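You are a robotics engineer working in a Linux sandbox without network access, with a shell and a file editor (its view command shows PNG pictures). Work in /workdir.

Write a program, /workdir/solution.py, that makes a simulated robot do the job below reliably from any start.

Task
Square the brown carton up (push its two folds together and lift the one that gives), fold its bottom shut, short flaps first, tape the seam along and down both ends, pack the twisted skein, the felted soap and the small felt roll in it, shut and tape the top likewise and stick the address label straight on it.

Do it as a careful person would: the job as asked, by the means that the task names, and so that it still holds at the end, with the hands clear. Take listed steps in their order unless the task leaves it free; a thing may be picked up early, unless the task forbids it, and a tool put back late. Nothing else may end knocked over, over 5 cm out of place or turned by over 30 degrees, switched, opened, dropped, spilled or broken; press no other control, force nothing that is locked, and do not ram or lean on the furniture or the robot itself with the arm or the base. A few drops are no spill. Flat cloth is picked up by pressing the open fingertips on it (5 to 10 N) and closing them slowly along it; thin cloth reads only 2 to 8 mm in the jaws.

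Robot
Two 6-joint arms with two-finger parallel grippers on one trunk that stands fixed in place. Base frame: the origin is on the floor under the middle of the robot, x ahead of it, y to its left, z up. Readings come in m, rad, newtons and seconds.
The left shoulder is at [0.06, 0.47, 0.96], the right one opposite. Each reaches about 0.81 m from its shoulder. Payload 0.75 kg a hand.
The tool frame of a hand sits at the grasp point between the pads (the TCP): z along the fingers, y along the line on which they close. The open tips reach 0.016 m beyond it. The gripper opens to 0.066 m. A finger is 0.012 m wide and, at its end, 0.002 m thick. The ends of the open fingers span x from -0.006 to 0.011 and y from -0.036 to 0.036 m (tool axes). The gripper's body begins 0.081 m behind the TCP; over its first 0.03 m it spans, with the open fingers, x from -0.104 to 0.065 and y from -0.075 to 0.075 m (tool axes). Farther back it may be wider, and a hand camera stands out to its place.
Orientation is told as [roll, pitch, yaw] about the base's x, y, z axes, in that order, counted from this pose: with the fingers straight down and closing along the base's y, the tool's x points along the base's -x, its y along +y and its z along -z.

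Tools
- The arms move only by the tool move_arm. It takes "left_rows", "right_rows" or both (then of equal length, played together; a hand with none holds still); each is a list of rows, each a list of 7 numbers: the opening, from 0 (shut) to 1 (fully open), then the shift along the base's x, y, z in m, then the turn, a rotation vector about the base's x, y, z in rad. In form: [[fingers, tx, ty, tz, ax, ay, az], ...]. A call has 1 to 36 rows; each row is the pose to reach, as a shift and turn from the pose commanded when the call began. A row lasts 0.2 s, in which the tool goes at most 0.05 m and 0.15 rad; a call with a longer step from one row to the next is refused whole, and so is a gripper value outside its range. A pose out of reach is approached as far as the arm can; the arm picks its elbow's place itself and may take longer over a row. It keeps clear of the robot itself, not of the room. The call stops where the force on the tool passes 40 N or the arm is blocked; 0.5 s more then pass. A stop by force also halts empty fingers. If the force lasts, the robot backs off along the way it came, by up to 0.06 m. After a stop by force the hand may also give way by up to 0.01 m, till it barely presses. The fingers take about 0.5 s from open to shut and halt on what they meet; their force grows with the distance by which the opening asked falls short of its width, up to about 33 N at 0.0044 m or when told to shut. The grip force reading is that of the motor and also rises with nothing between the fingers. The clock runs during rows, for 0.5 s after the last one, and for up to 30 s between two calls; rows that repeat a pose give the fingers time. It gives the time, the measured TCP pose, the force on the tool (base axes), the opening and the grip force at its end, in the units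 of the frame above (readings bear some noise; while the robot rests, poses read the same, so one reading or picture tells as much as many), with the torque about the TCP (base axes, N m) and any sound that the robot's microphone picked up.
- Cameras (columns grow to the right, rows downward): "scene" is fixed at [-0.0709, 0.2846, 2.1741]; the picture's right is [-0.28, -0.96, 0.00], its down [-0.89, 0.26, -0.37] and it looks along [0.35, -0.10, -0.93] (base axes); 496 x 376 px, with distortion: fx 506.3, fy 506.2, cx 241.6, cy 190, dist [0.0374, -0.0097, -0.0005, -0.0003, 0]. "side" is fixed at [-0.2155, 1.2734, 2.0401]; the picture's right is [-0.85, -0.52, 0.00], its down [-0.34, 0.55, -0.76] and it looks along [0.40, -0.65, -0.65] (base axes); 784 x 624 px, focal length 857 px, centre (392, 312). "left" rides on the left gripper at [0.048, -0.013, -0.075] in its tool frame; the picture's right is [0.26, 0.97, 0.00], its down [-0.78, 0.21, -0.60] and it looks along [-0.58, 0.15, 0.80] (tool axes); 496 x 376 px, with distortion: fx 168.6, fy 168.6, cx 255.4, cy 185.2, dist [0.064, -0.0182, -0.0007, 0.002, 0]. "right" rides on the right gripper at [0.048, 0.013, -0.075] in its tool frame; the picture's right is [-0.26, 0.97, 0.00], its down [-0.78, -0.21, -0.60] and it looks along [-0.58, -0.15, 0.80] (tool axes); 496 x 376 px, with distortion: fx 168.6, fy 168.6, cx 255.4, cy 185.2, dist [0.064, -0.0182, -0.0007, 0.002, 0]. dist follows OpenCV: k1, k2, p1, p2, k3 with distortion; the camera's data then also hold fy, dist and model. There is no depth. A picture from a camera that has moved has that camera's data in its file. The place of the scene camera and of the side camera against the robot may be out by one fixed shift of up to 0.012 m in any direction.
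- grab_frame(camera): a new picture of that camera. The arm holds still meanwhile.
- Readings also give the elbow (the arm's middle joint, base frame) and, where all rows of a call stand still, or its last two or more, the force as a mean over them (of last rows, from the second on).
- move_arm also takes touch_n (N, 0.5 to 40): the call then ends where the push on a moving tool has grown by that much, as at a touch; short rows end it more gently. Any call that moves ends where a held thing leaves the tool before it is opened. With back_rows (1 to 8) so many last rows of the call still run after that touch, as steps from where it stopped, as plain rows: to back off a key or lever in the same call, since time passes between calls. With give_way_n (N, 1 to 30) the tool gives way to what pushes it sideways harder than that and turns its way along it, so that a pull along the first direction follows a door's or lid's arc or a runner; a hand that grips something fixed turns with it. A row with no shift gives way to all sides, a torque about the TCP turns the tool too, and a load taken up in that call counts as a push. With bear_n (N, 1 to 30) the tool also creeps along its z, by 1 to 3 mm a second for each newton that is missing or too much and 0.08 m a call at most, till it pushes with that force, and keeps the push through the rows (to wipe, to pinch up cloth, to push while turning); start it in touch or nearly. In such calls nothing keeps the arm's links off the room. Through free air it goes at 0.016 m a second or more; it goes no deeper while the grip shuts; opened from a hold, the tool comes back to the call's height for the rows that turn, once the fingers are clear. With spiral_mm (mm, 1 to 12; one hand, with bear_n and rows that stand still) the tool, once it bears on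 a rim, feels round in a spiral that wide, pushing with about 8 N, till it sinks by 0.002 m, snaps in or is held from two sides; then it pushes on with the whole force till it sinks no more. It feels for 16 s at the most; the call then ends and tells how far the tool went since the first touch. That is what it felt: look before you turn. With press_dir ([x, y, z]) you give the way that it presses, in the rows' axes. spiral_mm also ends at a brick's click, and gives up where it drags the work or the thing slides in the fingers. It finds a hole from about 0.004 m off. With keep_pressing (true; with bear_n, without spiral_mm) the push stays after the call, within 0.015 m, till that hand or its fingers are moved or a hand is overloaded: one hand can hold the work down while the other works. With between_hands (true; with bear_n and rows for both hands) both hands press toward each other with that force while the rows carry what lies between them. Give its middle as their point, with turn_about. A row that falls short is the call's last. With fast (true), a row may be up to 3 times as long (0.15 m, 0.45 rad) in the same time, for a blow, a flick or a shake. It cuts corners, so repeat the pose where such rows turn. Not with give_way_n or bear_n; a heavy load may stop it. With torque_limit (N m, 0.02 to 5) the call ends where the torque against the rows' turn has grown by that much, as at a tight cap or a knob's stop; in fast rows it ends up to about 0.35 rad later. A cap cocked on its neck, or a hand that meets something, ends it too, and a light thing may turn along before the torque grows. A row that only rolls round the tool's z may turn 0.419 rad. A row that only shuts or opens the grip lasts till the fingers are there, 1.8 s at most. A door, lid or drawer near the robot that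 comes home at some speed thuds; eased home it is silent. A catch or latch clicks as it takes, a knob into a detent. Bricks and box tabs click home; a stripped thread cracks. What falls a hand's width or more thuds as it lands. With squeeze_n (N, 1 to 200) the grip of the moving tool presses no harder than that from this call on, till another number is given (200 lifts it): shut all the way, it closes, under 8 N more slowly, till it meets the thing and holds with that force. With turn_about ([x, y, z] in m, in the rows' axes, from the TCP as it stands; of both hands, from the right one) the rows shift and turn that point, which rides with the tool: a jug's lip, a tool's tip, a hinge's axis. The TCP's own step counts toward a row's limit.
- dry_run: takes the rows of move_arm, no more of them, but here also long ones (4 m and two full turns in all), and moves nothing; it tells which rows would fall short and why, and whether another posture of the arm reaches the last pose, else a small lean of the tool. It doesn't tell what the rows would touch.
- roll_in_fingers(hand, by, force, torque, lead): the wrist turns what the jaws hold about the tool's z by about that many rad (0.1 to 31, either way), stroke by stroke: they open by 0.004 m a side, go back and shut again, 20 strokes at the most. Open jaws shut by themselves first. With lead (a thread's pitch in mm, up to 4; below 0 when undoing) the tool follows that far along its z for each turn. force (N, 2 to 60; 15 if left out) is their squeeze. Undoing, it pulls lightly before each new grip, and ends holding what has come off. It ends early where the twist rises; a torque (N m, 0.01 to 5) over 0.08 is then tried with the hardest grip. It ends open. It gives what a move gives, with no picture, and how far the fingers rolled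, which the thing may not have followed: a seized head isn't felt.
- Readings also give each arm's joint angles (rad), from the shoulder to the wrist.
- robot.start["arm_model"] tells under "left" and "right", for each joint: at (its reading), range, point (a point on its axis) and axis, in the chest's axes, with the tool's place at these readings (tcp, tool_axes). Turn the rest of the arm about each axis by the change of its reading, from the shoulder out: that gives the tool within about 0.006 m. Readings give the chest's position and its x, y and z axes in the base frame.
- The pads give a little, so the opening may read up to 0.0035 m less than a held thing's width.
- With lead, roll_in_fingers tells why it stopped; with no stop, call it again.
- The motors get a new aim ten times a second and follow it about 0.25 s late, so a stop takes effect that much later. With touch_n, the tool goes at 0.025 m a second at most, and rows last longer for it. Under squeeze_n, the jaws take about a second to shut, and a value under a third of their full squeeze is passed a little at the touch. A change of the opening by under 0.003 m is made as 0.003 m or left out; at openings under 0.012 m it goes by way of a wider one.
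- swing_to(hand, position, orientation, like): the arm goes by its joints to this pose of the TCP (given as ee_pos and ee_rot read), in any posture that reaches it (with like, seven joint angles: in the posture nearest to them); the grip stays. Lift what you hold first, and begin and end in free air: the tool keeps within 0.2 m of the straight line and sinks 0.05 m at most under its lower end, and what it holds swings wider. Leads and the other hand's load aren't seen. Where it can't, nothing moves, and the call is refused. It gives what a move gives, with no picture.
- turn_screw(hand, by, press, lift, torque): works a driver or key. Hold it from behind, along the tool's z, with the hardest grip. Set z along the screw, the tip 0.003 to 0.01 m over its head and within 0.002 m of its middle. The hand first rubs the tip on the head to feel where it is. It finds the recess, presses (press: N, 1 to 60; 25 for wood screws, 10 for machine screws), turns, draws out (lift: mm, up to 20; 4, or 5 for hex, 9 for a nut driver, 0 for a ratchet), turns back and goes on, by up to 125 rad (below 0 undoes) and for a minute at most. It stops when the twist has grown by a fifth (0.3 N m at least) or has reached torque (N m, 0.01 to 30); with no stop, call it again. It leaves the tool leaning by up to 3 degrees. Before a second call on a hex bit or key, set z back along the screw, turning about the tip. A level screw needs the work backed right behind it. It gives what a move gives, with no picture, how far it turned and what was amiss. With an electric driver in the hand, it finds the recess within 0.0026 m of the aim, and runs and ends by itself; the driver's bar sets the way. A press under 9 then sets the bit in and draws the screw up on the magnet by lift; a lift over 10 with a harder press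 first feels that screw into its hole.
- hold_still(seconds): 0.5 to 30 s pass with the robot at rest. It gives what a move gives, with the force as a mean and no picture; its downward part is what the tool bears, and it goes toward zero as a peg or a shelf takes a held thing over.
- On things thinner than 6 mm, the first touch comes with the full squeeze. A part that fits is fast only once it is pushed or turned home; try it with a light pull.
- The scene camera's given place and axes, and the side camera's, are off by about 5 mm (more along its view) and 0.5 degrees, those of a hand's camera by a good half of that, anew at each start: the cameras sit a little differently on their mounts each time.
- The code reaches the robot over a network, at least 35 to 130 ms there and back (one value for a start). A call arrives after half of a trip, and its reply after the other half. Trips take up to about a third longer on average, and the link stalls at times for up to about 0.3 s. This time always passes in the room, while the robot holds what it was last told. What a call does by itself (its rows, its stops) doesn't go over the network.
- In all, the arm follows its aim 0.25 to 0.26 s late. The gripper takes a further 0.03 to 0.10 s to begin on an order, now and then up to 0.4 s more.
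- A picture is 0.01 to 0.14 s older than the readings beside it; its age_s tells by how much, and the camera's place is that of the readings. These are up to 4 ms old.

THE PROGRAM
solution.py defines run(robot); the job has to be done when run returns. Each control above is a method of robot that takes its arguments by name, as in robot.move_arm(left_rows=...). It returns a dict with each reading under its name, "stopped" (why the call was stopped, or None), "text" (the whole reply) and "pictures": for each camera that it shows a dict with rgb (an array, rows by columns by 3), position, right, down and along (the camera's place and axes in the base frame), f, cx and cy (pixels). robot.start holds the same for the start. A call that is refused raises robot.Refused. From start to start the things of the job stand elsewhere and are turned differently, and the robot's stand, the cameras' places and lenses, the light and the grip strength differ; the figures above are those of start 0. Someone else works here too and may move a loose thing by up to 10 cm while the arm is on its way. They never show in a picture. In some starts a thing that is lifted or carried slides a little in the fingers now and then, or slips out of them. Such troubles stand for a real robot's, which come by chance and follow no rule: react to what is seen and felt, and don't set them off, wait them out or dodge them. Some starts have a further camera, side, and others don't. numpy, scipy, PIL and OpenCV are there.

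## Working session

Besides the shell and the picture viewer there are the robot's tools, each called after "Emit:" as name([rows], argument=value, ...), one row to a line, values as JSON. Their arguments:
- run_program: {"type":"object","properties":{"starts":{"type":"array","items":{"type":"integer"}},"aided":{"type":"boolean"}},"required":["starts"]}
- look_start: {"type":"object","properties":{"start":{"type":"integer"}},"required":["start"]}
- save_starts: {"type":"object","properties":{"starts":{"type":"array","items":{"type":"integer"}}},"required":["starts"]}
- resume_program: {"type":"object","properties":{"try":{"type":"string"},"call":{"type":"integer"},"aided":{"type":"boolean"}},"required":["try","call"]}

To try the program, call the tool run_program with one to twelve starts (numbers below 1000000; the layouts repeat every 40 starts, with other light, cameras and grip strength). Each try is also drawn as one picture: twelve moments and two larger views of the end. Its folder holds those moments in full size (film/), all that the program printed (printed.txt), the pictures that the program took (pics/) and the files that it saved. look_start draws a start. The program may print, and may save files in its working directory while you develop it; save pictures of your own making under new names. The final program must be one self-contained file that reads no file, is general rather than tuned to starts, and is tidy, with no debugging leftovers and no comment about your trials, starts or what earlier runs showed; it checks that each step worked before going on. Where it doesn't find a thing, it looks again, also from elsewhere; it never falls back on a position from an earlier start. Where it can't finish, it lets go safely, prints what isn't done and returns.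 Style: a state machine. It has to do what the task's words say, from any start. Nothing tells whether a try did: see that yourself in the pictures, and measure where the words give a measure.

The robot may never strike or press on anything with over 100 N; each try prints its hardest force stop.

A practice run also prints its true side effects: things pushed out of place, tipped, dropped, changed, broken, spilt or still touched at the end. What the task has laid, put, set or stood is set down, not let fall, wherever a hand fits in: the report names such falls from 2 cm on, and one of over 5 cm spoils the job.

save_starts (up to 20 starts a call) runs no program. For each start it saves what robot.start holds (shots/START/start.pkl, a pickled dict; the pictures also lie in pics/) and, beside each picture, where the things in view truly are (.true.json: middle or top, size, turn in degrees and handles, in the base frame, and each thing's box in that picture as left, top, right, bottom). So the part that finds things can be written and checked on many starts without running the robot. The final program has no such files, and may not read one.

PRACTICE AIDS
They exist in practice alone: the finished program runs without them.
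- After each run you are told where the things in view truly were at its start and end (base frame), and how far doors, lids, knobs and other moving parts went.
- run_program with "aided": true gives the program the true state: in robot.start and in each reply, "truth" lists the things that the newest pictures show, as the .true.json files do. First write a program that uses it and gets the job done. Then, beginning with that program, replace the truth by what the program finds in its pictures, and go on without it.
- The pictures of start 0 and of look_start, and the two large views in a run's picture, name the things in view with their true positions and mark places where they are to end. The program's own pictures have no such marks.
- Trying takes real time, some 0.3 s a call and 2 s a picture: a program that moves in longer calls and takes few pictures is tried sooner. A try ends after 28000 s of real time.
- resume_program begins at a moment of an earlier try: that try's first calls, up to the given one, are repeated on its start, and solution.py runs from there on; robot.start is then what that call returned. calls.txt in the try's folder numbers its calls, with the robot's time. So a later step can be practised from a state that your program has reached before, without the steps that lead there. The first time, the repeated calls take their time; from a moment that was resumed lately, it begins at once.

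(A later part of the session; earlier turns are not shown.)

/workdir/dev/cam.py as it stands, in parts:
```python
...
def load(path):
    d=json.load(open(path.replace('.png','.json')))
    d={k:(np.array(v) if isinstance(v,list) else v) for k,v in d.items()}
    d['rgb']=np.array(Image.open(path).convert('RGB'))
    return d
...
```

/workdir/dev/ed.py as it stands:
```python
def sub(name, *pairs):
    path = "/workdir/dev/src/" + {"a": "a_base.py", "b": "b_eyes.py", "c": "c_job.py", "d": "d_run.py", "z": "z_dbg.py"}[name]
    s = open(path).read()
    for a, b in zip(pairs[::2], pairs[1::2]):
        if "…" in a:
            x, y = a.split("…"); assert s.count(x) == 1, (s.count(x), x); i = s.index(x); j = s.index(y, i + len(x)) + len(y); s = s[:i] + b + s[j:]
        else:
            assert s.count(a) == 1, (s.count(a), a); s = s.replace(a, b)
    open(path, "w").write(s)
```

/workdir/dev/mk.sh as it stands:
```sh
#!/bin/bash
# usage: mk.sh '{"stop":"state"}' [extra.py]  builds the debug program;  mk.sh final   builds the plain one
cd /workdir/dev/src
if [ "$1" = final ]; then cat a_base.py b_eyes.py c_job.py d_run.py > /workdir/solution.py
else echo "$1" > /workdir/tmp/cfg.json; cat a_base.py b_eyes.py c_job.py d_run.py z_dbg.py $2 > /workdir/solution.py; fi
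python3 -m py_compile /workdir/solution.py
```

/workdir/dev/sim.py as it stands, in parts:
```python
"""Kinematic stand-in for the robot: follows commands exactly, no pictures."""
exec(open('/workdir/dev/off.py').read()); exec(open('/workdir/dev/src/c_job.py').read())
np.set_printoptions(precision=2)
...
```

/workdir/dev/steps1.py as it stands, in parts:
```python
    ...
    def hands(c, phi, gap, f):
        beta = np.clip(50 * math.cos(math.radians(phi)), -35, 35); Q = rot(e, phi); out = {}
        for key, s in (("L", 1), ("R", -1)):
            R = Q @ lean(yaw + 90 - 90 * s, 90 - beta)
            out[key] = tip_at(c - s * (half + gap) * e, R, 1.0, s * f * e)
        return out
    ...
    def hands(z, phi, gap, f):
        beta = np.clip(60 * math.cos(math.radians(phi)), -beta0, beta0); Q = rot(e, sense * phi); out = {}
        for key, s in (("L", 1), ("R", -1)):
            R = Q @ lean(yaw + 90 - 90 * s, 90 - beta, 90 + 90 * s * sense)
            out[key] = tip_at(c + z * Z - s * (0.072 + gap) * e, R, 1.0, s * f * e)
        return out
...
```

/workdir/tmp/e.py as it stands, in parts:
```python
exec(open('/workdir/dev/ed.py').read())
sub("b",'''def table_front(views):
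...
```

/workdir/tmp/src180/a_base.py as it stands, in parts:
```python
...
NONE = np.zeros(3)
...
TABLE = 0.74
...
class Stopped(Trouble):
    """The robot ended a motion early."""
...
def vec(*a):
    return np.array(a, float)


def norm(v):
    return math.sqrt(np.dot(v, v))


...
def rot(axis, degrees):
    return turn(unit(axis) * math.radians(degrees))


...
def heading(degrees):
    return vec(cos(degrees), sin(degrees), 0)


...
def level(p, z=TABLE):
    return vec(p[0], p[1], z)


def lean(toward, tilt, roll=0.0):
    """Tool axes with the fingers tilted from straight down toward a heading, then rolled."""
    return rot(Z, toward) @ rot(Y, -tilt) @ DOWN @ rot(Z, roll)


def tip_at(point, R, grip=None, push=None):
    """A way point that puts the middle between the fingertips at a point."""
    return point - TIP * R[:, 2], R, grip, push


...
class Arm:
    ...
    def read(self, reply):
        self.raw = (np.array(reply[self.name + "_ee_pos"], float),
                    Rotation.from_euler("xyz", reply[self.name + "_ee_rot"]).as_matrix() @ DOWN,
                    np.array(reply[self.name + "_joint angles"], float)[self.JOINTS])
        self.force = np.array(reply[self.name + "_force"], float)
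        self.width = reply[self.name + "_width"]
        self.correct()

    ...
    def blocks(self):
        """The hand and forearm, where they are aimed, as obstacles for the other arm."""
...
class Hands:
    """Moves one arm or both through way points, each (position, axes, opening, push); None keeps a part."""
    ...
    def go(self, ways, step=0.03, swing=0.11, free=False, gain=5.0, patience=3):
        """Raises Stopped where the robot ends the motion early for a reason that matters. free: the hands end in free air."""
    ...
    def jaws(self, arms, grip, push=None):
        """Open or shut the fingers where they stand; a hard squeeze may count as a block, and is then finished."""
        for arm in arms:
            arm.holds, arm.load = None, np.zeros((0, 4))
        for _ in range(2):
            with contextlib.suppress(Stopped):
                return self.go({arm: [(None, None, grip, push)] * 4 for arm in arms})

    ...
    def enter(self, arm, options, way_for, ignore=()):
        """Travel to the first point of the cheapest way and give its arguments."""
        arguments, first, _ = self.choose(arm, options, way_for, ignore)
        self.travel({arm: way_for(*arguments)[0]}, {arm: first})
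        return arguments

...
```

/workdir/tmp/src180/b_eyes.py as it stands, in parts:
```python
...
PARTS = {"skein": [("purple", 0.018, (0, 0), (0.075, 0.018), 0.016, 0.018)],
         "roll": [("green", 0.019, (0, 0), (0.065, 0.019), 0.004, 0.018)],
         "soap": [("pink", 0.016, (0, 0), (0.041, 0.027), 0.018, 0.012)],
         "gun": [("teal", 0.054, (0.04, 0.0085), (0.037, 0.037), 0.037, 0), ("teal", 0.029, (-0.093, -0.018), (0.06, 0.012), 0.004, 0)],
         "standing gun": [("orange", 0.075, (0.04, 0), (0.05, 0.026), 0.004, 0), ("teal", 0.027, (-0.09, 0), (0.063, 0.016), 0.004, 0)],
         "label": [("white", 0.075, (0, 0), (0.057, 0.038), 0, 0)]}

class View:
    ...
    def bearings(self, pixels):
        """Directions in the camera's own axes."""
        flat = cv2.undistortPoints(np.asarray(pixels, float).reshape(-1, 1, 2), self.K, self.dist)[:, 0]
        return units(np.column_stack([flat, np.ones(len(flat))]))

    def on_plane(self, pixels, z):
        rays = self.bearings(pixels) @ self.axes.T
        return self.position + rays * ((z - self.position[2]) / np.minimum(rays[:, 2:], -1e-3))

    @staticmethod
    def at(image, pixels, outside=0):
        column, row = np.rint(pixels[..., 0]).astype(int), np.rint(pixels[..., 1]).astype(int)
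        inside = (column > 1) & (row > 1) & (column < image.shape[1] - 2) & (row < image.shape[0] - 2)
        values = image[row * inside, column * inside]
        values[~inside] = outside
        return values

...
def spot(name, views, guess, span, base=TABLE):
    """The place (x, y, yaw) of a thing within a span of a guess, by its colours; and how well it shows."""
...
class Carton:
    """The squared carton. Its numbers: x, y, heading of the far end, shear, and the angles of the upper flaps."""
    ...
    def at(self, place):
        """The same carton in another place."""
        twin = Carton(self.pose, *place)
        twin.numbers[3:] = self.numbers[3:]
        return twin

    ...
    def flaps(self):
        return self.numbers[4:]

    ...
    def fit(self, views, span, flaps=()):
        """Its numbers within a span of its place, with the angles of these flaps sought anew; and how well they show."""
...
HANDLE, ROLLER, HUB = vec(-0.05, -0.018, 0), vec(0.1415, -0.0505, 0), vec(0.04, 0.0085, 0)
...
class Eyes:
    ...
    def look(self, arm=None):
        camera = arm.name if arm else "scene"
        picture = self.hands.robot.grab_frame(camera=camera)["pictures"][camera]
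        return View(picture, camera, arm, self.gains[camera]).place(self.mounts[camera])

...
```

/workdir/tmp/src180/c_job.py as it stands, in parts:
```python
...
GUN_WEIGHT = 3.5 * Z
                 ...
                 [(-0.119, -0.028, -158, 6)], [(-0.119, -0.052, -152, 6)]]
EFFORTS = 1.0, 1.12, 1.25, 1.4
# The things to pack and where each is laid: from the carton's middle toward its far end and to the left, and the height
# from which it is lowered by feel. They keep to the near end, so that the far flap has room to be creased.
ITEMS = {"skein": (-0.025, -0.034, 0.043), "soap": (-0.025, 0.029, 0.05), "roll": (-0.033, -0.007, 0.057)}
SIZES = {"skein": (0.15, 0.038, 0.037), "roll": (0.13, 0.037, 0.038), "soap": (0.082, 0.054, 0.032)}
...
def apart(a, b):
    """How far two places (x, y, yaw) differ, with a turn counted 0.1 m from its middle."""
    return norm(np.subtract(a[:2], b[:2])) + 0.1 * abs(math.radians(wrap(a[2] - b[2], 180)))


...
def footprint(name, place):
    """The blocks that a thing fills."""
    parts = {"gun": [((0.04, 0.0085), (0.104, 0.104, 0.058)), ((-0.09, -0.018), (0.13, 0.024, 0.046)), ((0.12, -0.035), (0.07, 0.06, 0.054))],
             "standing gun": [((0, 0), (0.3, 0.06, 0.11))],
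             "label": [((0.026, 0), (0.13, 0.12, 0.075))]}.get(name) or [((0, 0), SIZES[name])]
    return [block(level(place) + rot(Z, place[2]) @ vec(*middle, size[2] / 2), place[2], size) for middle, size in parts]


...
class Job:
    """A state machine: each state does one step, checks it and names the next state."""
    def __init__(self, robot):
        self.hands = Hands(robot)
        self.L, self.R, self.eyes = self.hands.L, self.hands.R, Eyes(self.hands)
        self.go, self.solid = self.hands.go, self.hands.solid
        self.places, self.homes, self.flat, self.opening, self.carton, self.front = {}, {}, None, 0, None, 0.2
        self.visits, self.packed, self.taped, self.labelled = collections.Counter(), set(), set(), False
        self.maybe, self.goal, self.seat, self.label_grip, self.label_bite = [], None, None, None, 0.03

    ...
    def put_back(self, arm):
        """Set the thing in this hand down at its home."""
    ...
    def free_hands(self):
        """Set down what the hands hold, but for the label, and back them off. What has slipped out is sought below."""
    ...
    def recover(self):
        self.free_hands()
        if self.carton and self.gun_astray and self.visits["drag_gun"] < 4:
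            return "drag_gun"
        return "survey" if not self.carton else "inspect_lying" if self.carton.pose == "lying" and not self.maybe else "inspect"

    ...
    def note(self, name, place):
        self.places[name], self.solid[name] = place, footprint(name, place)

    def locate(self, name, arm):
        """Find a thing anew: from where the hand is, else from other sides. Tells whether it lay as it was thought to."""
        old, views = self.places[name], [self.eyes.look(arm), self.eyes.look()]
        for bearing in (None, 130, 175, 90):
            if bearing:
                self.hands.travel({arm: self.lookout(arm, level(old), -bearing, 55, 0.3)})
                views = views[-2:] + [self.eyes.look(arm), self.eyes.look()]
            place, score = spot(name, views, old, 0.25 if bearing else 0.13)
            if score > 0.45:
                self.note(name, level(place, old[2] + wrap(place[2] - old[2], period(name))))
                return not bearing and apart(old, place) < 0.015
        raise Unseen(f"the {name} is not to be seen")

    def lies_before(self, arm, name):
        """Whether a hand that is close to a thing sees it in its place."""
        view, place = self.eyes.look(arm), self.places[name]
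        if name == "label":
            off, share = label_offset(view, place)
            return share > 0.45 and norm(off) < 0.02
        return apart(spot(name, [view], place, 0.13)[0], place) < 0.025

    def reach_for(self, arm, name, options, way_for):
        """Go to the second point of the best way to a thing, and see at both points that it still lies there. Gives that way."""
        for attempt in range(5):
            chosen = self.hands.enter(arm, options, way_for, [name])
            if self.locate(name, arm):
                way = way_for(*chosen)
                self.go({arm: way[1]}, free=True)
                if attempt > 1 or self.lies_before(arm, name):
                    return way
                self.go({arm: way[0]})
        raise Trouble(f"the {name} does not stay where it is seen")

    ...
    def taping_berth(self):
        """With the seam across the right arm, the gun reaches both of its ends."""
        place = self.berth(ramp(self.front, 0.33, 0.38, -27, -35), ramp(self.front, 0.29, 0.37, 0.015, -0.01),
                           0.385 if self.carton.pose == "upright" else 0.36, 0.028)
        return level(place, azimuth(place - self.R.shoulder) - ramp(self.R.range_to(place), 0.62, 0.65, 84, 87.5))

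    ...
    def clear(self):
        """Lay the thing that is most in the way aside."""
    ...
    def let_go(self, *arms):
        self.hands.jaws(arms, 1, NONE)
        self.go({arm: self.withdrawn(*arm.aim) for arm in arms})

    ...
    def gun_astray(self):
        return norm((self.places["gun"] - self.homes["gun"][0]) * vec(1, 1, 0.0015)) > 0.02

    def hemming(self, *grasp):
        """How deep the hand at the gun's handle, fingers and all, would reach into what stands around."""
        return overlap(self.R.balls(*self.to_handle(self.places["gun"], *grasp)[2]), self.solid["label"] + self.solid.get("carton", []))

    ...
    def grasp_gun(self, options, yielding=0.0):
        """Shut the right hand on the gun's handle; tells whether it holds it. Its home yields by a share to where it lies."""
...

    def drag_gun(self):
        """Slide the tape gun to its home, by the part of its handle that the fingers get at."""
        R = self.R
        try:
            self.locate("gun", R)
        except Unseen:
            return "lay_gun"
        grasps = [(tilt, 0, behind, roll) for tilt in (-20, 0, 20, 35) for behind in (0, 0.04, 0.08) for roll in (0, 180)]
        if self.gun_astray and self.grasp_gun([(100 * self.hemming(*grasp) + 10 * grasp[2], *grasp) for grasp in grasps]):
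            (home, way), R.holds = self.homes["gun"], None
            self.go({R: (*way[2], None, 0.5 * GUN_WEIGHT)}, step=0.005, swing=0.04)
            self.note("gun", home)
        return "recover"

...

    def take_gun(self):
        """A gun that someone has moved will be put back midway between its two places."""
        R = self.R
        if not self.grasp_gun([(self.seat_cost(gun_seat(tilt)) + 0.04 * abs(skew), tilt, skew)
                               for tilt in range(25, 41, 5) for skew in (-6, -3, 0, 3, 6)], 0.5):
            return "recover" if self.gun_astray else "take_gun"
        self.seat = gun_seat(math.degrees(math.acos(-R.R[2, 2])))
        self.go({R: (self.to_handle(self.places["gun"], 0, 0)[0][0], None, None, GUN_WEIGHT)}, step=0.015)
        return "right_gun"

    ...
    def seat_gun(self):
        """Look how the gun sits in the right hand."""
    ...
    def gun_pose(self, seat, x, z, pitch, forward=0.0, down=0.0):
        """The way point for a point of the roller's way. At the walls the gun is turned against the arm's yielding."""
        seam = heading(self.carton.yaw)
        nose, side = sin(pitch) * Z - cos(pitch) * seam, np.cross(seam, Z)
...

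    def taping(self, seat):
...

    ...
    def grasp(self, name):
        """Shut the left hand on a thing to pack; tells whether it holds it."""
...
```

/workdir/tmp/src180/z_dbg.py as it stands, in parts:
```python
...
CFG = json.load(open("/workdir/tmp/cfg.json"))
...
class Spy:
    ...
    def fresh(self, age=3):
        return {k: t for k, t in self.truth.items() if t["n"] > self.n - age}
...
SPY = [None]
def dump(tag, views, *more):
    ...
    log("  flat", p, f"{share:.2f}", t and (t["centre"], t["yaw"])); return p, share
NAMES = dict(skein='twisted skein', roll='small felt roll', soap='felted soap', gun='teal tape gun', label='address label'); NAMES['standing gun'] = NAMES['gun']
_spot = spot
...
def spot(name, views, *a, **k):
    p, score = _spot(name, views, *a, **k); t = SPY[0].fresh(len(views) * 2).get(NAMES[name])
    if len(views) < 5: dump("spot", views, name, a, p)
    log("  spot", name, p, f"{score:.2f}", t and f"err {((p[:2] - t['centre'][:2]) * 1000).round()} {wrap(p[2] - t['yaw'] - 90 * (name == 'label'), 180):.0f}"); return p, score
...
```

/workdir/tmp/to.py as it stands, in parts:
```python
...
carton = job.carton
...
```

View /workdir/tmp/a.png

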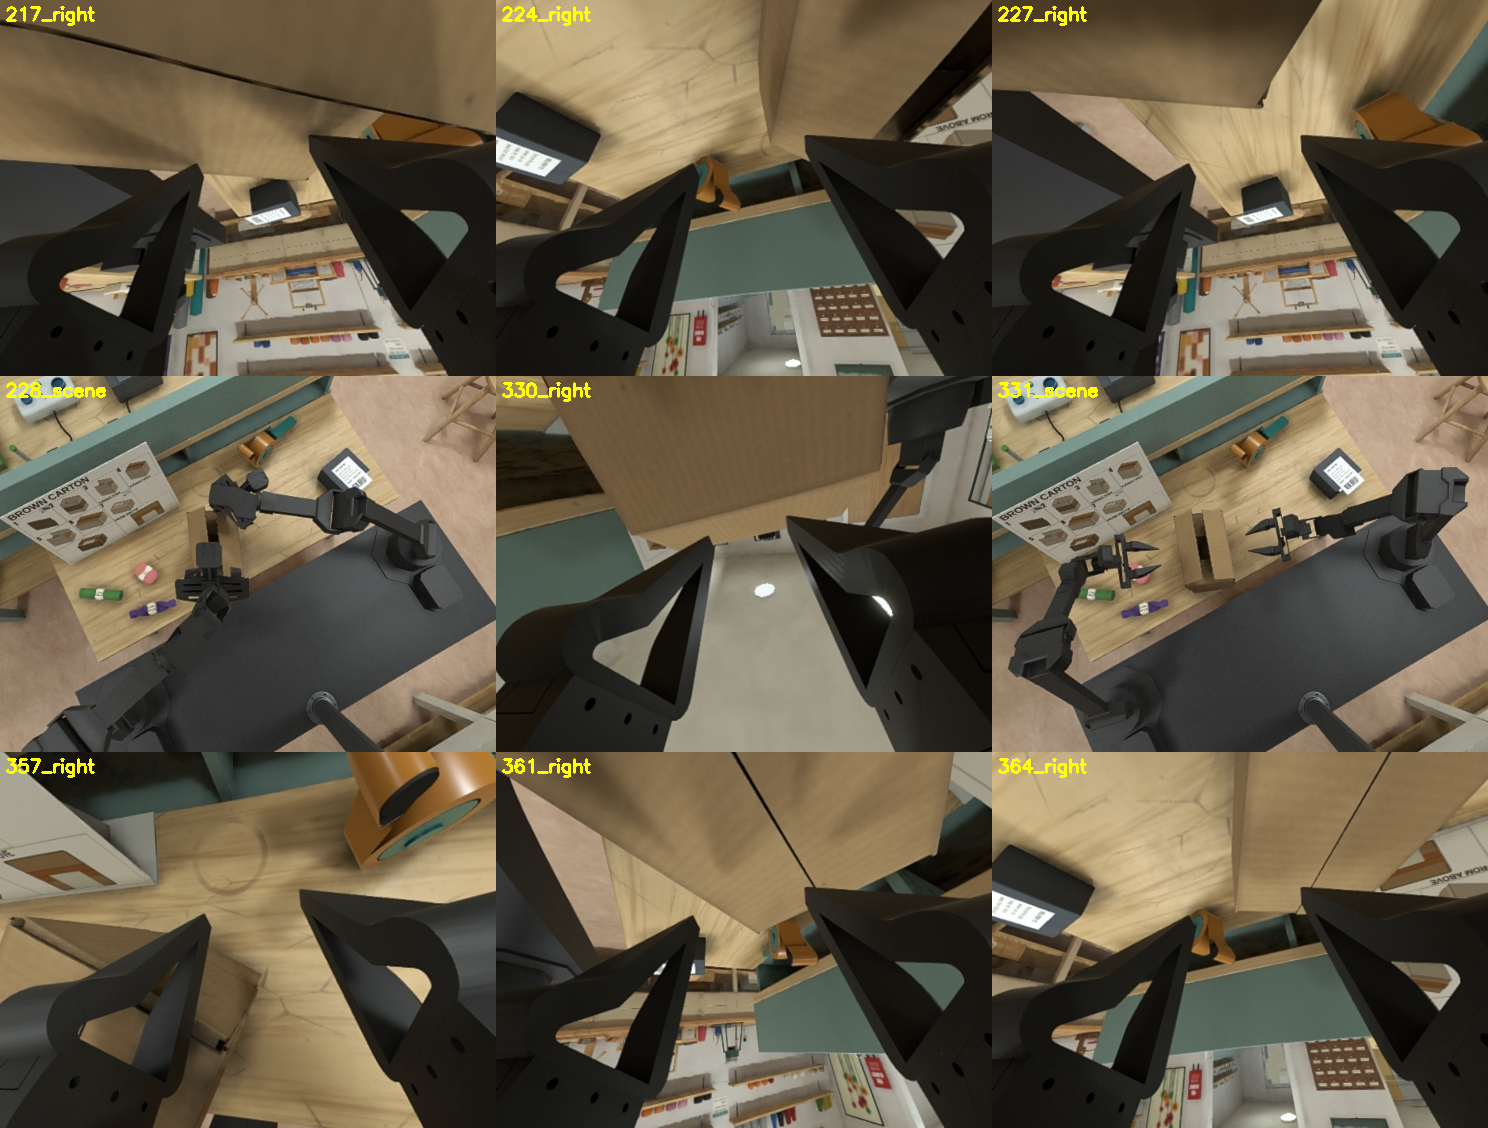

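```bash
cd /workdir; python3 - <<'E'
exec(open('/workdir/dev/ed.py').read())
sub("b",'''    def on_plane(self, pixels, z):
        rays = self.bearings(pixels) @ self.axes.T
        return self.position + rays * ((z - self.position[2]) / np.minimum(rays[:, 2:], -1e-3))

''','')
sub("b",'''         "label": [("white", 0.075''','''         "upturned gun": [("orange", 0.075, (0.04, 0), (0.05, 0.026), 0.004, 0), ("orange", 0.14, (0.112, 0), (0.018, 0.026), 0.004, 0),
                          ("teal", 0.04, (-0.088, 0), (0.058, 0.016), 0.004, 0)],
         "overturned gun": [("teal", 0.054, (0.04, -0.0085), (0.037, 0.037), 0.037, 0), ("teal", 0.029, (-0.093, 0.018), (0.06, 0.012), 0.004, 0)],
         "label": [("white", 0.075''')
sub("c",'''EFFORTS = 1.0, 1.12, 1.25, 1.4
''','''EFFORTS = 1.0, 1.12, 1.25, 1.4
# How a tape gun that has slipped out may come to rest, and the state that deals with it.
GUN_RESTS = {"gun": "drag_gun", "standing gun": "lay_gun", "upturned gun": "lay_gun", "overturned gun": "turn_gun"}
''')
sub("c",'''             "standing gun": [((0, 0), (0.3, 0.06, 0.11))],
''','''             "standing gun": [((0, 0), (0.3, 0.06, 0.11))], "upturned gun": [((0, 0), (0.3, 0.06, 0.16))],
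             "overturned gun": [((0, 0), (0.3, 0.12, 0.06))],
''')
sub("c",'''        self.maybe, self.goal, self.seat,''','''        self.rests = {name: name for name in PARTS}
        self.maybe, self.goal, self.seat,''')
sub("c",'''place, footprint(name, place)

    def locate''','''place, footprint(self.rests[name], place)

    def locate''')
sub("c",'''        for bearing in (None, 130, 175, 90):
''','''        rests = GUN_RESTS if name == "gun" and self.gun_astray else [name]
        for bearing in (None, 130, 175, 90):
''')
sub("c",'''            place, score = spot(name, views, old, 0.25 if bearing else 0.13)
            if score > 0.45:
''','''            place, score, rest = max(((*spot(rest, views, old, 0.25 if bearing else 0.13), rest) for rest in rests), key=lambda fit: fit[1])
            if score > 0.45:
                same, self.rests[name] = rest == self.rests[name], rest
''')
sub("c","return not bearing and apart(old, place) < 0.015","return same and not bearing and apart(old, place) < 0.015")
sub("c","return apart(spot(name, [view], place, 0.13)[0], place) < 0.025","return apart(spot(self.rests[name], [view], place, 0.13)[0], place) < 0.025")
sub("c",'''        for attempt in range(5):
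            chosen = self.hands.enter(arm, options, way_for, [name])
''','''        rest = self.rests[name]
        for attempt in itertools.takewhile(lambda _: self.rests[name] == rest, range(5)):
            chosen = self.hands.enter(arm, options, way_for, [name])
''')
sub("c",'''        if self.carton and self.gun_astray and self.visits["drag_gun"] < 4:
            return "drag_gun"''','''        if self.carton and self.gun_astray and self.visits["seek_gun"] < 8:
            return "seek_gun"''')
sub("c",'''        return norm((self.places["gun"] - self.homes''','''        return self.rests["gun"] != "gun" or norm((self.places["gun"] - self.homes''')
s=open('/workdir/dev/src/c_job.py').read()
a=s.index("    def drag_gun(self):"); b=s.index("    def take_gun(self):")
s=s[:a]+'''    def seek_gun(self):
        self.locate("gun", self.R)
        return GUN_RESTS[self.rests["gun"]] if self.gun_astray else "recover"

    def drag_gun(self):
        """Slide the tape gun to its home, by the part of its handle that the fingers get at."""
        R, grasps = self.R, [(tilt, 0, behind, roll) for tilt in (-20, 0, 20, 35) for behind in (0, 0.04, 0.08) for roll in (0, 180)]
        if self.grasp_gun([(100 * self.hemming(*grasp) + 10 * grasp[2], *grasp) for grasp in grasps]):
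            (home, way), R.holds = self.homes["gun"], None
            self.go({R: (*way[2], None, 0.5 * GUN_WEIGHT)}, step=0.005, swing=0.04)
            self.note("gun", home)
        return "recover"

    def bring_gun(self, options, way_for):
        """Take a fallen tape gun at the third point of the best way, and lead it on to its home."""
        R = self.R
        way = self.reach_for(R, "gun", options, way_for)
        self.go({R: way[2]}, step=0.01)
        self.hands.jaws([R], 0)
        if R.width > 0.012:
            self.go({R: [(p, axes, 0, 0.5 * GUN_WEIGHT) for p, axes, *_ in way[3:]]}, step=0.008, swing=0.06)
            self.note("gun", self.homes["gun"][0])
        self.let_go(R)
        return "recover"

    def lay_gun(self):
        """A tape gun that is on edge is taken by the top of its roll and leant back onto its side."""
        side = 1 if self.rests["gun"] == "standing gun" else -1

        def way(tilt, roll):
            def hold(place, up, angle=0):
                axes, tip = rot(Z, place[2]), rot(X, -side * angle)
                top = vec(HUB[0], 0.029 * side, up) + tip @ vec(0, -0.029 * side, 0.085)
                return tip_at(level(place) + axes @ top, axes @ tip @ lean(0, tilt, roll), 1)

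            place, home = self.places["gun"], self.homes["gun"][0]
            beside = home - 0.07 * side * heading(home[2] + 90)
            return [hold(place, up) for up in (0.11, 0.05, 0, 0.008)] + [hold(beside, 0.008 * (not angle), angle) for angle in (0, 14, 28, 42)]

        return self.bring_gun([(0.01 * tilt, tilt, roll) for tilt in (0, 15, 30) for roll in (0, 180)], way)

    def turn_gun(self):
        """A tape gun on its wrong side is raised by the end of its handle, which pivots in the fingers, and laid down the other way."""
        def arc(place, side, tilt, roll):
            nose = level(place) + rot(Z, place[2]) @ vec(0.155, side * HANDLE[1], 0)
            return [(nose + rot(Z, place[2]) @ rot(Y, angle) @ vec(-0.285, 0, 0.029), lean(place[2], tilt, roll), 0.85) for angle in range(0, 61, 15)]

        def way(tilt, roll, sense):
            place, home = self.places["gun"], self.homes["gun"][0]
            up, down = arc(place, -1, tilt, roll), arc(home, 1, 35, roll + 180)[::-1]
            spin = (place[2] - home[2] + 180) % (360 * sense)
            over = [(level(up[-1][0] + k * (down[0][0] - up[-1][0]), TABLE + 0.32), lean(place[2] - k * spin, 0, roll)) for k in np.linspace(0, 1, 4)]
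            return [(up[0][0] + z * Z, *up[0][1:]) for z in (0.13, 0.062)] + up + over + down

        return self.bring_gun([(0.01 * abs(35 - tilt), tilt, roll, sense) for tilt in (-20, 0, 20, 35) for roll in (0, 180) for sense in (1, -1)], way)

'''+s[b:]
open('/workdir/dev/src/c_job.py','w').write(s)
sub("z","NAMES['standing gun'] = NAMES['gun']","NAMES.update(dict.fromkeys(GUN_RESTS, NAMES['gun']))")
sub("z",'''    if len(views) < 5: dump("spot"''','''    if len(views) < 5 and name in ("gun", *ITEMS, "label"): dump("spot"''')
E
cat > dev/src/x4.py <<'E'
DROP, COUNT, RNG = [None], [0], [None]
_play = Hands.play
def play(self, rows, gain):
    R = self.R
    if DROP[0] is None or R not in rows: return _play(self, rows, gain)
    k = int(DROP[0] * (len(rows[R]) - 1)); DROP[0] = None
    way = (rows[R] + rows[R][-1:] * 4)[:k + 4]
    _play(self, {R: [(p, A, 0.5 if i >= k else g, f) for i, (p, A, g, f) in enumerate(way)]}, gain)
    self.jaws([R], 0, NONE); self.jaws([R], 0, NONE); R.holds = "gun"
    raise Stopped("let fall")
Hands.play = play
def gun_truth(self):
    self.eyes.look(); t = SPY[0].fresh(1).get("teal tape gun")
    if not t: self.eyes.look(self.R); t = SPY[0].fresh(1).get("teal tape gun")
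    return t and f"{t['centre']} {t['yaw']:.0f} t{t.get('tilt')}"
def make_room(self):
    if COUNT[0]: print("   end", gun_truth(self), self.rests["gun"])
    else:
        RNG[0] = np.random.default_rng(int(abs(self.flat[0]) * 1e6) + CFG.get("seed", 0)); print("home", self.homes["gun"][0].round(2), round(self.front, 2))
    if self.gun_astray or COUNT[0] >= CFG["drops"]: return "done"
    COUNT[0] += 1; self.visits.clear(); self.visits["shove"] = 0
    self.carton = Carton(("bottom up", "upright")[RNG[0].integers(2)], 0, 0, 0); self.carton.numbers[:3] = self.taping_berth(); self.carton.flaps[:] = 90
    self.solid["carton"] = self.carton.blocks()
    return "take_gun"
def right_gun(self):
    R, right, rng = self.R, heading(self.carton.yaw - 90), RNG[0]
    stage, share = rng.choice(CFG.get("stages", [0, 1, 2])), rng.uniform(0.25, 0.95)
    self.seat_gun(); print(f" drop s{stage} {share:.1f}", end=" ")
    def way(x, pitch):
        p, *more = self.gun_pose(self.seat, x, 0.04, pitch); return [(p + 0.14 * right, *more), (p + 0.11 * right - 0.06 * Z, *more)]
    try:
        DROP[0] = share if stage == 0 else None
        self.hands.enter(R, [(3 * abs(x - 0.04), x, pitch) for x in (0.0, 0.04, 0.08) for pitch in (-70, -90, -110, -130)], way)
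        DROP[0] = share * 0.7 if stage == 1 else None
        self.hands.enter(R, [(0.0,)], lambda: self.taping(self.seat), ["carton", "hand"])
        self.go({R: self.gun_pose(self.seat, -0.15, 0.1, -110)})
        DROP[0] = 0.3 + 0.6 * share
        self.put_back(R)
    except Stopped: pass
    self.free_hands(); print(R.p.round(2), gun_truth(self))
    return "recover"
Job.make_room = Job.inspect = make_room; Job.right_gun = right_gun
E
dev/mk.sh '{"max":30,"lines":2,"drops":4}' x4.py
python3 - <<'E'
import pickle,cv2,numpy as np
T=[]
for n in (301,304,310):
    v,t,*_=pickle.load(open(f'/workdir/runs/178_start203/spot{n}.pkl','rb')); T.append(v[-1 if n==310 else -2][0][...,::-1]); print(t.get('teal tape gun'))
cv2.imwrite('/workdir/tmp/a.png',np.hstack(T))
E
```

```text
{'name': 'teal tape gun', 'centre': [0.346, 0.01, 0.827], 'size': [0.307, 0.125, 0.058], 'yaw': -63.0, 'tilt': 90, 'foot_top_z': [0.671, 0.983], 'handles': [[0.323, 0.054, 0.908]], 'n': 301}
{'name': 'teal tape gun', 'centre': [0.346, 0.01, 0.827], 'size': [0.307, 0.125, 0.058], 'yaw': -63.0, 'tilt': 90, 'foot_top_z': [0.671, 0.983], 'handles': [[0.323, 0.054, 0.908]], 'n': 304}
{'name': 'teal tape gun', 'centre': [0.346, 0.01, 0.827], 'size': [0.307, 0.125, 0.058], 'yaw': -63.0, 'tilt': 90, 'foot_top_z': [0.671, 0.983], 'handles': [[0.323, 0.054, 0.908]], 'n': 310}
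```

View /workdir/tmp/a.png

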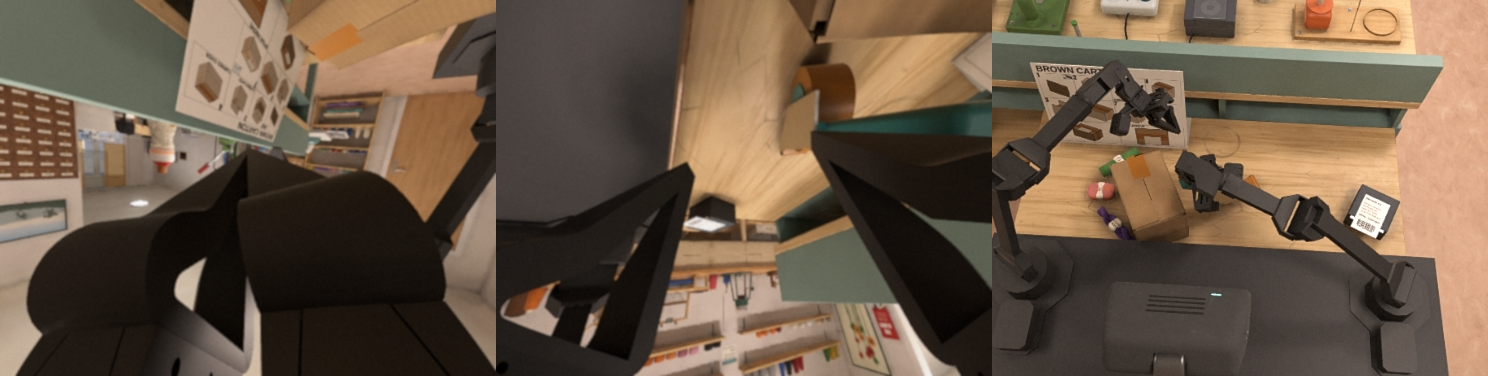

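Emit:
run_program(starts=[0,3,6,39], aided=true)

```text
start 0: the program ran to its end; ended at 299 s after 191 calls; force stops 0; side effects: none; picture: runs/188_start0/film.png
truly, at the start (base frame, m): brown carton middle [0.495, 0.122, 0.742], turned -85.0 degrees; twisted skein middle [0.518, 0.536, 0.758], turned 175.0 degrees; brown carton inside top [0.451, 0.119, 0.813], turned -85.0 degrees; felted soap middle [0.387, 0.399, 0.756], turned 102.0 degrees; small felt roll middle [0.474, 0.335, 0.759], turned -74.0 degrees; address label middle [0.499, -0.385, 0.815], turned -81.0 degrees; leaflet middle [0.709, 0.42, 0.887], turned -88.0 degrees; brown carton left bottom flap middle [0.41, 0.15, 0.748], turned to 0.0 degrees (shut 90.0, open 0.0); brown carton left wall middle [0.492, 0.157, 0.748], turned to 2.0 degrees (shut 90.0, open 0.0); brown carton back bottom flap middle [0.421, -0.024, 0.751], turned to 0.0 degrees (shut 90.0, open 0.0); brown carton left top flap middle [0.574, 0.164, 0.748], turned to 0.0 degrees (shut 90.0, open 0.0); brown carton front bottom flap middle [0.409, 0.115, 0.742], turned to 0.0 degrees (shut 90.0, open 0.0); brown carton front top flap middle [0.581, 0.13, 0.742], turned to 0.0 degrees (shut 90.0, open 0.0); brown carton back wall middle [0.507, -0.017, 0.751], turned to 178.0 degrees (shut 90.0, open 0.0); teal tape gun middle [0.531, -0.195, 0.769], turned -3.0 degrees; brown carton back top flap middle [0.593, -0.01, 0.751], turned to 0.0 degrees (shut 90.0, open 0.0)
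truly, at the end (base frame, m): brown carton middle [0.495, 0.122, 0.742], turned -85.0 degrees; twisted skein middle [0.518, 0.536, 0.758], turned 175.0 degrees; brown carton inside top [0.451, 0.119, 0.813], turned -85.0 degrees; felted soap middle [0.387, 0.399, 0.756], turned 102.0 degrees; small felt roll middle [0.474, 0.335, 0.759], turned -74.0 degrees; address label middle [0.499, -0.385, 0.815], turned -81.0 degrees; brown carton back bottom flap middle [0.421, -0.024, 0.751], turned to 0.0 degrees (shut 90.0, open 0.0); teal tape gun middle [0.542, -0.277, 0.767], turned 179.0 degrees; brown carton back wall middle [0.507, -0.017, 0.751], turned to 178.0 degrees (shut 90.0, open 0.0); label feeder middle [0.525, -0.381, 0.777], turned -81.0 degrees; brown carton back top flap middle [0.593, -0.01, 0.751], turned to 0.0 degrees (shut 90.0, open 0.0); brown carton front bottom flap middle [0.409, 0.115, 0.742], turned to 0.0 degrees (shut 90.0, open 0.0)
truly, parts that move: brown carton left bottom flap turns from 90 (shut) to 0 (open) degrees: 0 at the start, 0 to 0 on the way, 0 at the end; brown carton left wall turns from 90 (shut) to 0 (open) degrees: 2 at the start, 2 to 2 on the way, 2 at the end; brown carton back bottom flap turns from 90 (shut) to 0 (open) degrees: 0 at the start, 0 to 0 on the way, 0 at the end; brown carton left top flap turns from 90 (shut) to 0 (open) degrees: 0 at the start, 0 to 0 on the way, 0 at the end; brown carton front bottom flap turns from 90 (shut) to 0 (open) degrees: 0 at the start, 0 to 0 on the way, 0 at the end; brown carton front top flap turns from 90 (shut) to 0 (open) degrees: 0 at the start, 0 to 0 on the way, 0 at the end; brown carton back wall turns from 90 (shut) to 0 (open) degrees: 178 at the start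, 178 to 178 on the way, 178 at the end; brown carton back top flap turns from 90 (shut) to 0 (open) degrees: 0 at the start, 0 to 0 on the way, 0 at the end
home [ 0.52 -0.19 -3.14] 0.33
 drop s0 0.7 [ 0.4  -0.24  1.16] [0.542, -0.277, 0.767] 179 t176
seek_gun: the gun is not to be seen
  REACH let_go:1633 right short 0.031 to [ 0.376 -0.103  1.012] q [ 0.95  0.78  0.58 -0.27  2.1   2.42]
  REACH free_hands:1275 right short 0.015 to [ 0.352 -0.133  1.095] q [ 0.96  0.62  0.58 -0.3   2.23  2.38]
seek_gun: the gun is not to be seen
seek_gun: the gun is not to be seen
seek_gun: the gun is not to be seen
seek_gun: the gun is not to be seen
seek_gun: the gun is not to be seen
seek_gun: the gun is not to be seen
seek_gun: the gun is not to be seen
   end [0.542, -0.277, 0.767] 179 t176 gun
survey@0 make_room@32 take_gun@32 right_gun@40 recover@49 seek_gun@53 recover@64 seek_gun@70 recover@81 seek_gun@88 recover@99 seek_gun@105 recover@116 seek_gun@122 recover@133 seek_gun@139 recover@150 seek_gun@156 recover@167 seek_gun@173 recover@184 inspect@190 -> done

start 3: the program ran to its end; ended at 293 s after 195 calls; force stops 1, the hardest at 40 N; side effects: none; picture: runs/188_start3/film.png
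truly, at the start (base frame, m): brown carton middle [0.375, 0.128, 0.742], turned -95.0 degrees; twisted skein middle [0.245, 0.292, 0.758], turned 50.0 degrees; brown carton inside top [0.33, 0.131, 0.813], turned -95.0 degrees; felted soap middle [0.353, 0.356, 0.756], turned 91.0 degrees; small felt roll middle [0.455, 0.315, 0.759], turned 129.0 degrees; address label middle [0.299, -0.443, 0.815], turned -115.0 degrees; brown carton back wall middle [0.364, -0.012, 0.751], turned to 178.0 degrees (shut 90.0, open 0.0); brown carton back bottom flap middle [0.277, -0.005, 0.751], turned to 0.0 degrees (shut 90.0, open 0.0); brown carton back top flap middle [0.45, -0.019, 0.751], turned to 0.0 degrees (shut 90.0, open 0.0); leaflet middle [0.584, 0.32, 0.887], turned -90.0 degrees; brown carton front bottom flap middle [0.289, 0.135, 0.742], turned to 0.0 degrees (shut 90.0, open 0.0); brown carton left wall middle [0.378, 0.163, 0.748], turned to 2.0 degrees (shut 90.0, open 0.0); brown carton front top flap middle [0.461, 0.121, 0.742], turned to 0.0 degrees (shut 90.0, open 0.0); brown carton left bottom flap middle [0.295, 0.169, 0.748], turned to 0.0 degrees (shut 90.0, open 0.0); brown carton left top flap middle [0.46, 0.156, 0.748], turned to 0.0 degrees (shut 90.0, open 0.0); teal tape gun middle [0.451, -0.232, 0.769], turned 23.0 degrees
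truly, at the end (base frame, m): brown carton middle [0.35, 0.124, 0.742], turned -115.0 degrees; twisted skein middle [0.245, 0.292, 0.758], turned 50.0 degrees; brown carton inside top [0.309, 0.143, 0.813], turned -115.0 degrees; felted soap middle [0.353, 0.356, 0.756], turned 91.0 degrees; small felt roll middle [0.455, 0.315, 0.759], turned 129.0 degrees; address label middle [0.299, -0.443, 0.815], turned -115.0 degrees; teal tape gun middle [0.416, -0.182, 0.767], turned 50.0 degrees; brown carton back top flap middle [0.37, -0.039, 0.75], turned to 0.5 degrees (shut 90.0, open 0.0); brown carton back wall middle [0.292, -0.003, 0.751], turned to 178.0 degrees (shut 90.0, open 0.0); brown carton back bottom flap middle [0.213, 0.033, 0.751], turned to 0.0 degrees (shut 90.0, open 0.0); brown carton front top flap middle [0.428, 0.088, 0.742], turned to 0.3 degrees (shut 90.0, open 0.0); brown carton left top flap middle [0.439, 0.122, 0.748], turned to 0.1 degrees (shut 90.0, open 0.0)
truly, parts that move: brown carton back wall turns from 90 (shut) to 0 (open) degrees: 178 at the start, 178 to 178 on the way, 178 at the end; brown carton back bottom flap turns from 90 (shut) to 0 (open) degrees: 0 at the start, 0 to 0 on the way, 0 at the end; brown carton back top flap turns from 90 (shut) to 0 (open) degrees: 0 at the start, 0 to 0.6 on the way, 0.5 at the end; brown carton front bottom flap turns from 90 (shut) to 0 (open) degrees: 0 at the start, 0 to 0.2 on the way, 0.2 at the end; brown carton left wall turns from 90 (shut) to 0 (open) degrees: 2 at the start, 2 to 2 on the way, 2 at the end; brown carton front top flap turns from 90 (shut) to 0 (open) degrees: 0 at the start, 0 to 0.3 on the way, 0.3 at the end; brown carton left bottom flap turns from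 90 (shut) to 0 (open) degrees: 0 at the start, 0 to 0.1 on the way, 0.1 at the end; brown carton left top flap turns from 90 (shut) to 0 (open) degrees: 0 at the start, 0 to 0.1 on the way, 0.1 at the end
home [ 0.44 -0.23 22.53] 0.18
 drop s0 0.9 [ 0.4  -0.21  1.09] [0.422, -0.117, 0.792] -102 t90
  STOP 80 in row 1 (right hand): the force on the tool passed its limit at 40 N (the reading
  REACH let_go:1633 left short 0.047 to [0.119 0.278 1.347] q [ 1.84 -0.31  0.9  -0.72  2.2   1.01]
  REACH let_go:1633 left short 0.060 to [0.108 0.274 1.402] q [ 2.09 -0.2   0.58 -1.02  2.2   0.9 ]
  choose right [0.0, 0.0] [0.6 0.9 0.6 0.  1.7 2. ] 4.49
seek_gun: the gun is not to be seen
seek_gun: the gun is not to be seen
   end [0.416, -0.182, 0.767] 50 t176 standing gun
survey@0 make_room@32 take_gun@32 right_gun@40 recover@49 seek_gun@53 lay_gun@55 recover@64 seek_gun@70 lay_gun@72 recover@82 seek_gun@89 lay_gun@91 recover@100 seek_gun@106 lay_gun@108 recover@117 seek_gun@123 lay_gun@125 recover@134 seek_gun@140 lay_gun@142 recover@153 seek_gun@160 recover@171 seek_gun@177 recover@188 inspect@194 -> done

start 6: the program ran to its end; ended at 284 s after 180 calls; force stops 1, the hardest at 40 N; side effects: none; picture: runs/188_start6/film.png
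truly, at the start (base frame, m): brown carton middle [0.515, 0.11, 0.742], turned -90.0 degrees; twisted skein middle [0.471, 0.307, 0.758], turned 158.0 degrees; brown carton inside top [0.47, 0.11, 0.813], turned -90.0 degrees; felted soap middle [0.503, 0.471, 0.756], turned 102.0 degrees; small felt roll middle [0.379, 0.472, 0.759], turned -114.0 degrees; address label middle [0.545, -0.41, 0.815], turned -90.0 degrees; brown carton back bottom flap middle [0.429, -0.03, 0.751], turned to 0.0 degrees (shut 90.0, open 0.0); brown carton right bottom flap middle [0.433, -0.065, 0.744], turned to -0.0 degrees (shut 90.0, open 0.0); brown carton left bottom flap middle [0.433, 0.145, 0.748], turned to 0.0 degrees (shut 90.0, open 0.0); brown carton front bottom flap middle [0.429, 0.11, 0.742], turned to 0.0 degrees (shut 90.0, open 0.0); brown carton left wall middle [0.515, 0.145, 0.748], turned to 2.0 degrees (shut 90.0, open 0.0); brown carton back wall middle [0.515, -0.03, 0.751], turned to 178.0 degrees (shut 90.0, open 0.0); leaflet middle [0.734, 0.32, 0.887], turned -90.0 degrees; brown carton right wall middle [0.515, -0.065, 0.744], turned to 2.0 degrees (shut 90.0, open 0.0); brown carton left top flap middle [0.597, 0.145, 0.748], turned to 0.0 degrees (shut 90.0, open 0.0); brown carton front top flap middle [0.601, 0.11, 0.742], turned to 0.0 degrees (shut 90.0, open 0.0)
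truly, at the end (base frame, m): twisted skein middle [0.471, 0.307, 0.758], turned 158.0 degrees; brown carton inside top [0.462, 0.13, 0.813], turned -88.0 degrees; felted soap middle [0.503, 0.471, 0.756], turned 102.0 degrees; small felt roll middle [0.379, 0.472, 0.759], turned -114.0 degrees; address label middle [0.545, -0.41, 0.815], turned -90.0 degrees; teal tape gun middle [0.539, -0.249, 0.769], turned 6.0 degrees; label feeder middle [0.571, -0.41, 0.777], turned -90.0 degrees; brown carton right bottom flap middle [0.429, -0.046, 0.745], turned to 0.7 degrees (shut 90.0, open 0.0); brown carton right wall middle [0.512, -0.044, 0.744], turned to 2.0 degrees (shut 90.0, open 0.0); brown carton back bottom flap middle [0.424, -0.011, 0.751], turned to -0.7 degrees (shut 90.0, open 0.0); brown carton back wall middle [0.511, -0.009, 0.751], turned to 178.0 degrees (shut 90.0, open 0.0); brown carton right top flap middle [0.594, -0.041, 0.744], turned to 0.4 degrees (shut 90.0, open 0.0)
truly, parts that move: brown carton back bottom flap turns from 90 (shut) to 0 (open) degrees: 0 at the start, -0.7 to 0 on the way, -0.7 at the end; brown carton right bottom flap turns from 90 (shut) to 0 (open) degrees: -0 at the start, -0 to 0.7 on the way, 0.7 at the end; brown carton left bottom flap turns from 90 (shut) to 0 (open) degrees: 0 at the start, -0.9 to 0 on the way, -0.9 at the end; brown carton front bottom flap turns from 90 (shut) to 0 (open) degrees: 0 at the start, 0 to 0.9 on the way, 0.9 at the end; brown carton left wall turns from 90 (shut) to 0 (open) degrees: 2 at the start, 2 to 2 on the way, 2 at the end; brown carton back wall turns from 90 (shut) to 0 (open) degrees: 178 at the start, 178 to 178 on the way, 178 at the end; brown carton right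 wall turns from 90 (shut) to 0 (open) degrees: 2 at the start, 2 to 2 on the way, 2 at the end; brown carton left top flap turns from 90 (shut) to 0 (open) degrees: 0 at the start, -0.1 to 0 on the way, -0.1 at the end
home [ 0.53 -0.24  5.96] 0.33
 drop s1 0.6   choose right [] [ 0.7  0.6  0.6  0.1  1.4 -0.3] 3.69
[ 0.45 -0.14  1.15] [0.585, -0.184, 0.772] 150 t4
  choose right [-20.0, 0.0, 0.0, 0.0] [ 0.5  1.   0.6 -0.3  1.4 -2.1] 6.55
  REACH reach_for:1334 right short 0.010 to [ 0.628 -0.197  0.83 ] q [ 0.54  1.08  0.58 -0.31  1.31 -2.04]
   end [0.531, -0.243, 0.769] 6 t0 gun
 drop s0 0.3 [ 0.44 -0.25  1.09] [0.426, -0.219, 0.769] -32 t0
  REACH let_go:1633 left short 0.050 to [0.125 0.278 1.351] q [ 1.71 -0.3   0.82 -0.59  2.2   1.04]
   end [0.536, -0.241, 0.769] 6 t0 gun
 drop s0 0.3 [ 0.45 -0.25  1.08] [0.461, -0.232, 0.769] -21 t0
   end [0.537, -0.241, 0.769] 6 t0 gun
 drop s2 0.7   STOP 160 in row 4 (right hand): the force on the tool passed its limit at 40 N (the reading
[ 0.48 -0.26  0.91] [0.539, -0.249, 0.769] 6 t0
   end [0.539, -0.249, 0.769] 6 t0 gun
survey@0 make_room@31 take_gun@31 right_gun@39 recover@49 seek_gun@53 drag_gun@55 recover@64 inspect@71 take_gun@72 right_gun@80 recover@89 seek_gun@93 drag_gun@95 recover@103 inspect@109 take_gun@110 right_gun@118 recover@127 seek_gun@131 drag_gun@133 recover@141 inspect@147 take_gun@148 right_gun@156 recover@172 inspect@179 -> done

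start 39: the program ran to its end; ended at 428 s after 280 calls; force stops 0; side effects: none; picture: runs/188_start39/film.png
truly, at the start (base frame, m): brown carton middle [0.406, 0.053, 0.742], turned -56.0 degrees; twisted skein middle [0.296, 0.317, 0.758], turned -104.0 degrees; brown carton inside top [0.368, 0.028, 0.813], turned -56.0 degrees; felted soap middle [0.416, 0.236, 0.756], turned -125.0 degrees; small felt roll middle [0.421, 0.444, 0.759], turned 57.0 degrees; address label middle [0.359, -0.468, 0.815], turned -77.0 degrees; brown carton back bottom flap middle [0.411, -0.111, 0.751], turned to 0.0 degrees (shut 90.0, open 0.0); brown carton front bottom flap middle [0.334, 0.005, 0.742], turned to 0.0 degrees (shut 90.0, open 0.0); brown carton right bottom flap middle [0.433, -0.139, 0.744], turned to -0.0 degrees (shut 90.0, open 0.0); brown carton left bottom flap middle [0.317, 0.037, 0.748], turned to 0.0 degrees (shut 90.0, open 0.0); brown carton back wall middle [0.483, -0.064, 0.751], turned to 178.0 degrees (shut 90.0, open 0.0); leaflet middle [0.63, 0.286, 0.887], turned -88.0 degrees; brown carton left wall middle [0.386, 0.082, 0.748], turned to 2.0 degrees (shut 90.0, open 0.0); brown carton back top flap middle [0.555, -0.016, 0.751], turned to 0.0 degrees (shut 90.0, open 0.0); brown carton left top flap middle [0.455, 0.128, 0.748], turned to 0.0 degrees (shut 90.0, open 0.0); teal tape gun middle [0.51, -0.267, 0.769], turned 10.0 degrees
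truly, at the end (base frame, m): brown carton middle [0.407, 0.052, 0.745], turned -57.0 degrees; twisted skein middle [0.296, 0.317, 0.758], turned -104.0 degrees; brown carton inside top [0.371, 0.026, 0.817], turned -57.0 degrees; felted soap middle [0.416, 0.236, 0.756], turned -125.0 degrees; small felt roll middle [0.421, 0.444, 0.759], turned 57.0 degrees; address label middle [0.359, -0.468, 0.815], turned -77.0 degrees; brown carton back bottom flap middle [0.41, -0.113, 0.749], turned to -0.0 degrees (shut 90.0, open 0.0); brown carton front bottom flap middle [0.334, 0.005, 0.746], turned to 0.4 degrees (shut 90.0, open 0.0); brown carton right bottom flap middle [0.432, -0.14, 0.742], turned to 0.2 degrees (shut 90.0, open 0.0); brown carton back wall middle [0.483, -0.066, 0.749], turned to 178.0 degrees (shut 90.0, open 0.0); brown carton left bottom flap middle [0.319, 0.037, 0.753], turned to -0.1 degrees (shut 90.0, open 0.0); brown carton left wall middle [0.388, 0.081, 0.753], turned to 2.0 degrees (shut 90.0, open 0.0); brown carton back top flap middle [0.555, -0.019, 0.749], turned to 0.6 degrees (shut 90.0, open 0.0); brown carton front top flap middle [0.48, 0.099, 0.745], turned to -0.1 degrees (shut 90.0, open 0.0); brown carton left top flap middle [0.458, 0.126, 0.753], turned to 0.5 degrees (shut 90.0, open 0.0); teal tape gun middle [0.603, 0.007, 0.774], turned -53.0 degrees
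truly, parts that move: brown carton back bottom flap turns from 90 (shut) to 0 (open) degrees: 0 at the start, 0 to 0 on the way, -0 at the end; brown carton front bottom flap turns from 90 (shut) to 0 (open) degrees: 0 at the start, 0 to 0.4 on the way, 0.4 at the end; brown carton right bottom flap turns from 90 (shut) to 0 (open) degrees: -0 at the start, -0 to 0.2 on the way, 0.2 at the end; brown carton left bottom flap turns from 90 (shut) to 0 (open) degrees: 0 at the start, -0.1 to 0 on the way, -0.1 at the end; brown carton back wall turns from 90 (shut) to 0 (open) degrees: 178 at the start, 178 to 178 on the way, 178 at the end; brown carton left wall turns from 90 (shut) to 0 (open) degrees: 2 at the start, 2 to 2 on the way, 2 at the end; brown carton back top flap turns from 90 (shut) to 0 (open) degrees: 0 at the start, 0 to 0.6 on the way, 0.6 at the end; brown carton left top flap turns from 90 (shut) to 0 (open) degrees: 0 at the start, 0 to 0.5 on the way, 0.5 at the end
home [ 0.5  -0.27 10.38] 0.23
 drop s2 0.7 [ 0.43 -0.24  1.06] [0.603, 0.007, 0.774] -53 t167
seek_gun: the gun is not to be seen
  REACH let_go:1633 right short 0.030 to [ 0.4   -0.121  1.005] q [ 0.9   0.79  0.58 -0.28  2.08  2.37]
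  REACH free_hands:1275 right short 0.023 to [ 0.375 -0.15   1.095] q [ 0.91  0.61  0.58 -0.32  2.2   2.32]
  choose right [35.0, 0.0, -1.0] [ 1.   1.1  0.6 -0.6  1.7  1.9] 26.37
  choose right [20.0, 0.0, -1.0] [ 1.   1.   0.6 -0.3  1.7  1.9] 26.36
turn_gun: the gun is not to be seen
turn_gun: the gun is not to be seen
turn_gun: the gun is not to be seen
turn_gun: the gun is not to be seen
turn_gun: the gun is not to be seen
turn_gun: the gun is not to be seen
   end [0.603, 0.007, 0.774] -53 t167 overturned gun
survey@0 make_room@31 take_gun@31 right_gun@39 recover@51 seek_gun@55 recover@67 seek_gun@73 turn_gun@78 recover@96 seek_gun@102 turn_gun@104 recover@122 seek_gun@128 turn_gun@130 recover@148 seek_gun@154 turn_gun@156 recover@180 seek_gun@186 turn_gun@188 recover@212 seek_gun@218 turn_gun@220 recover@244 seek_gun@250 turn_gun@252 recover@272 inspect@279 -> done
```

```bash
cd /workdir; cp tmp/final_180.py solution.py
```

```text
(no output)
```

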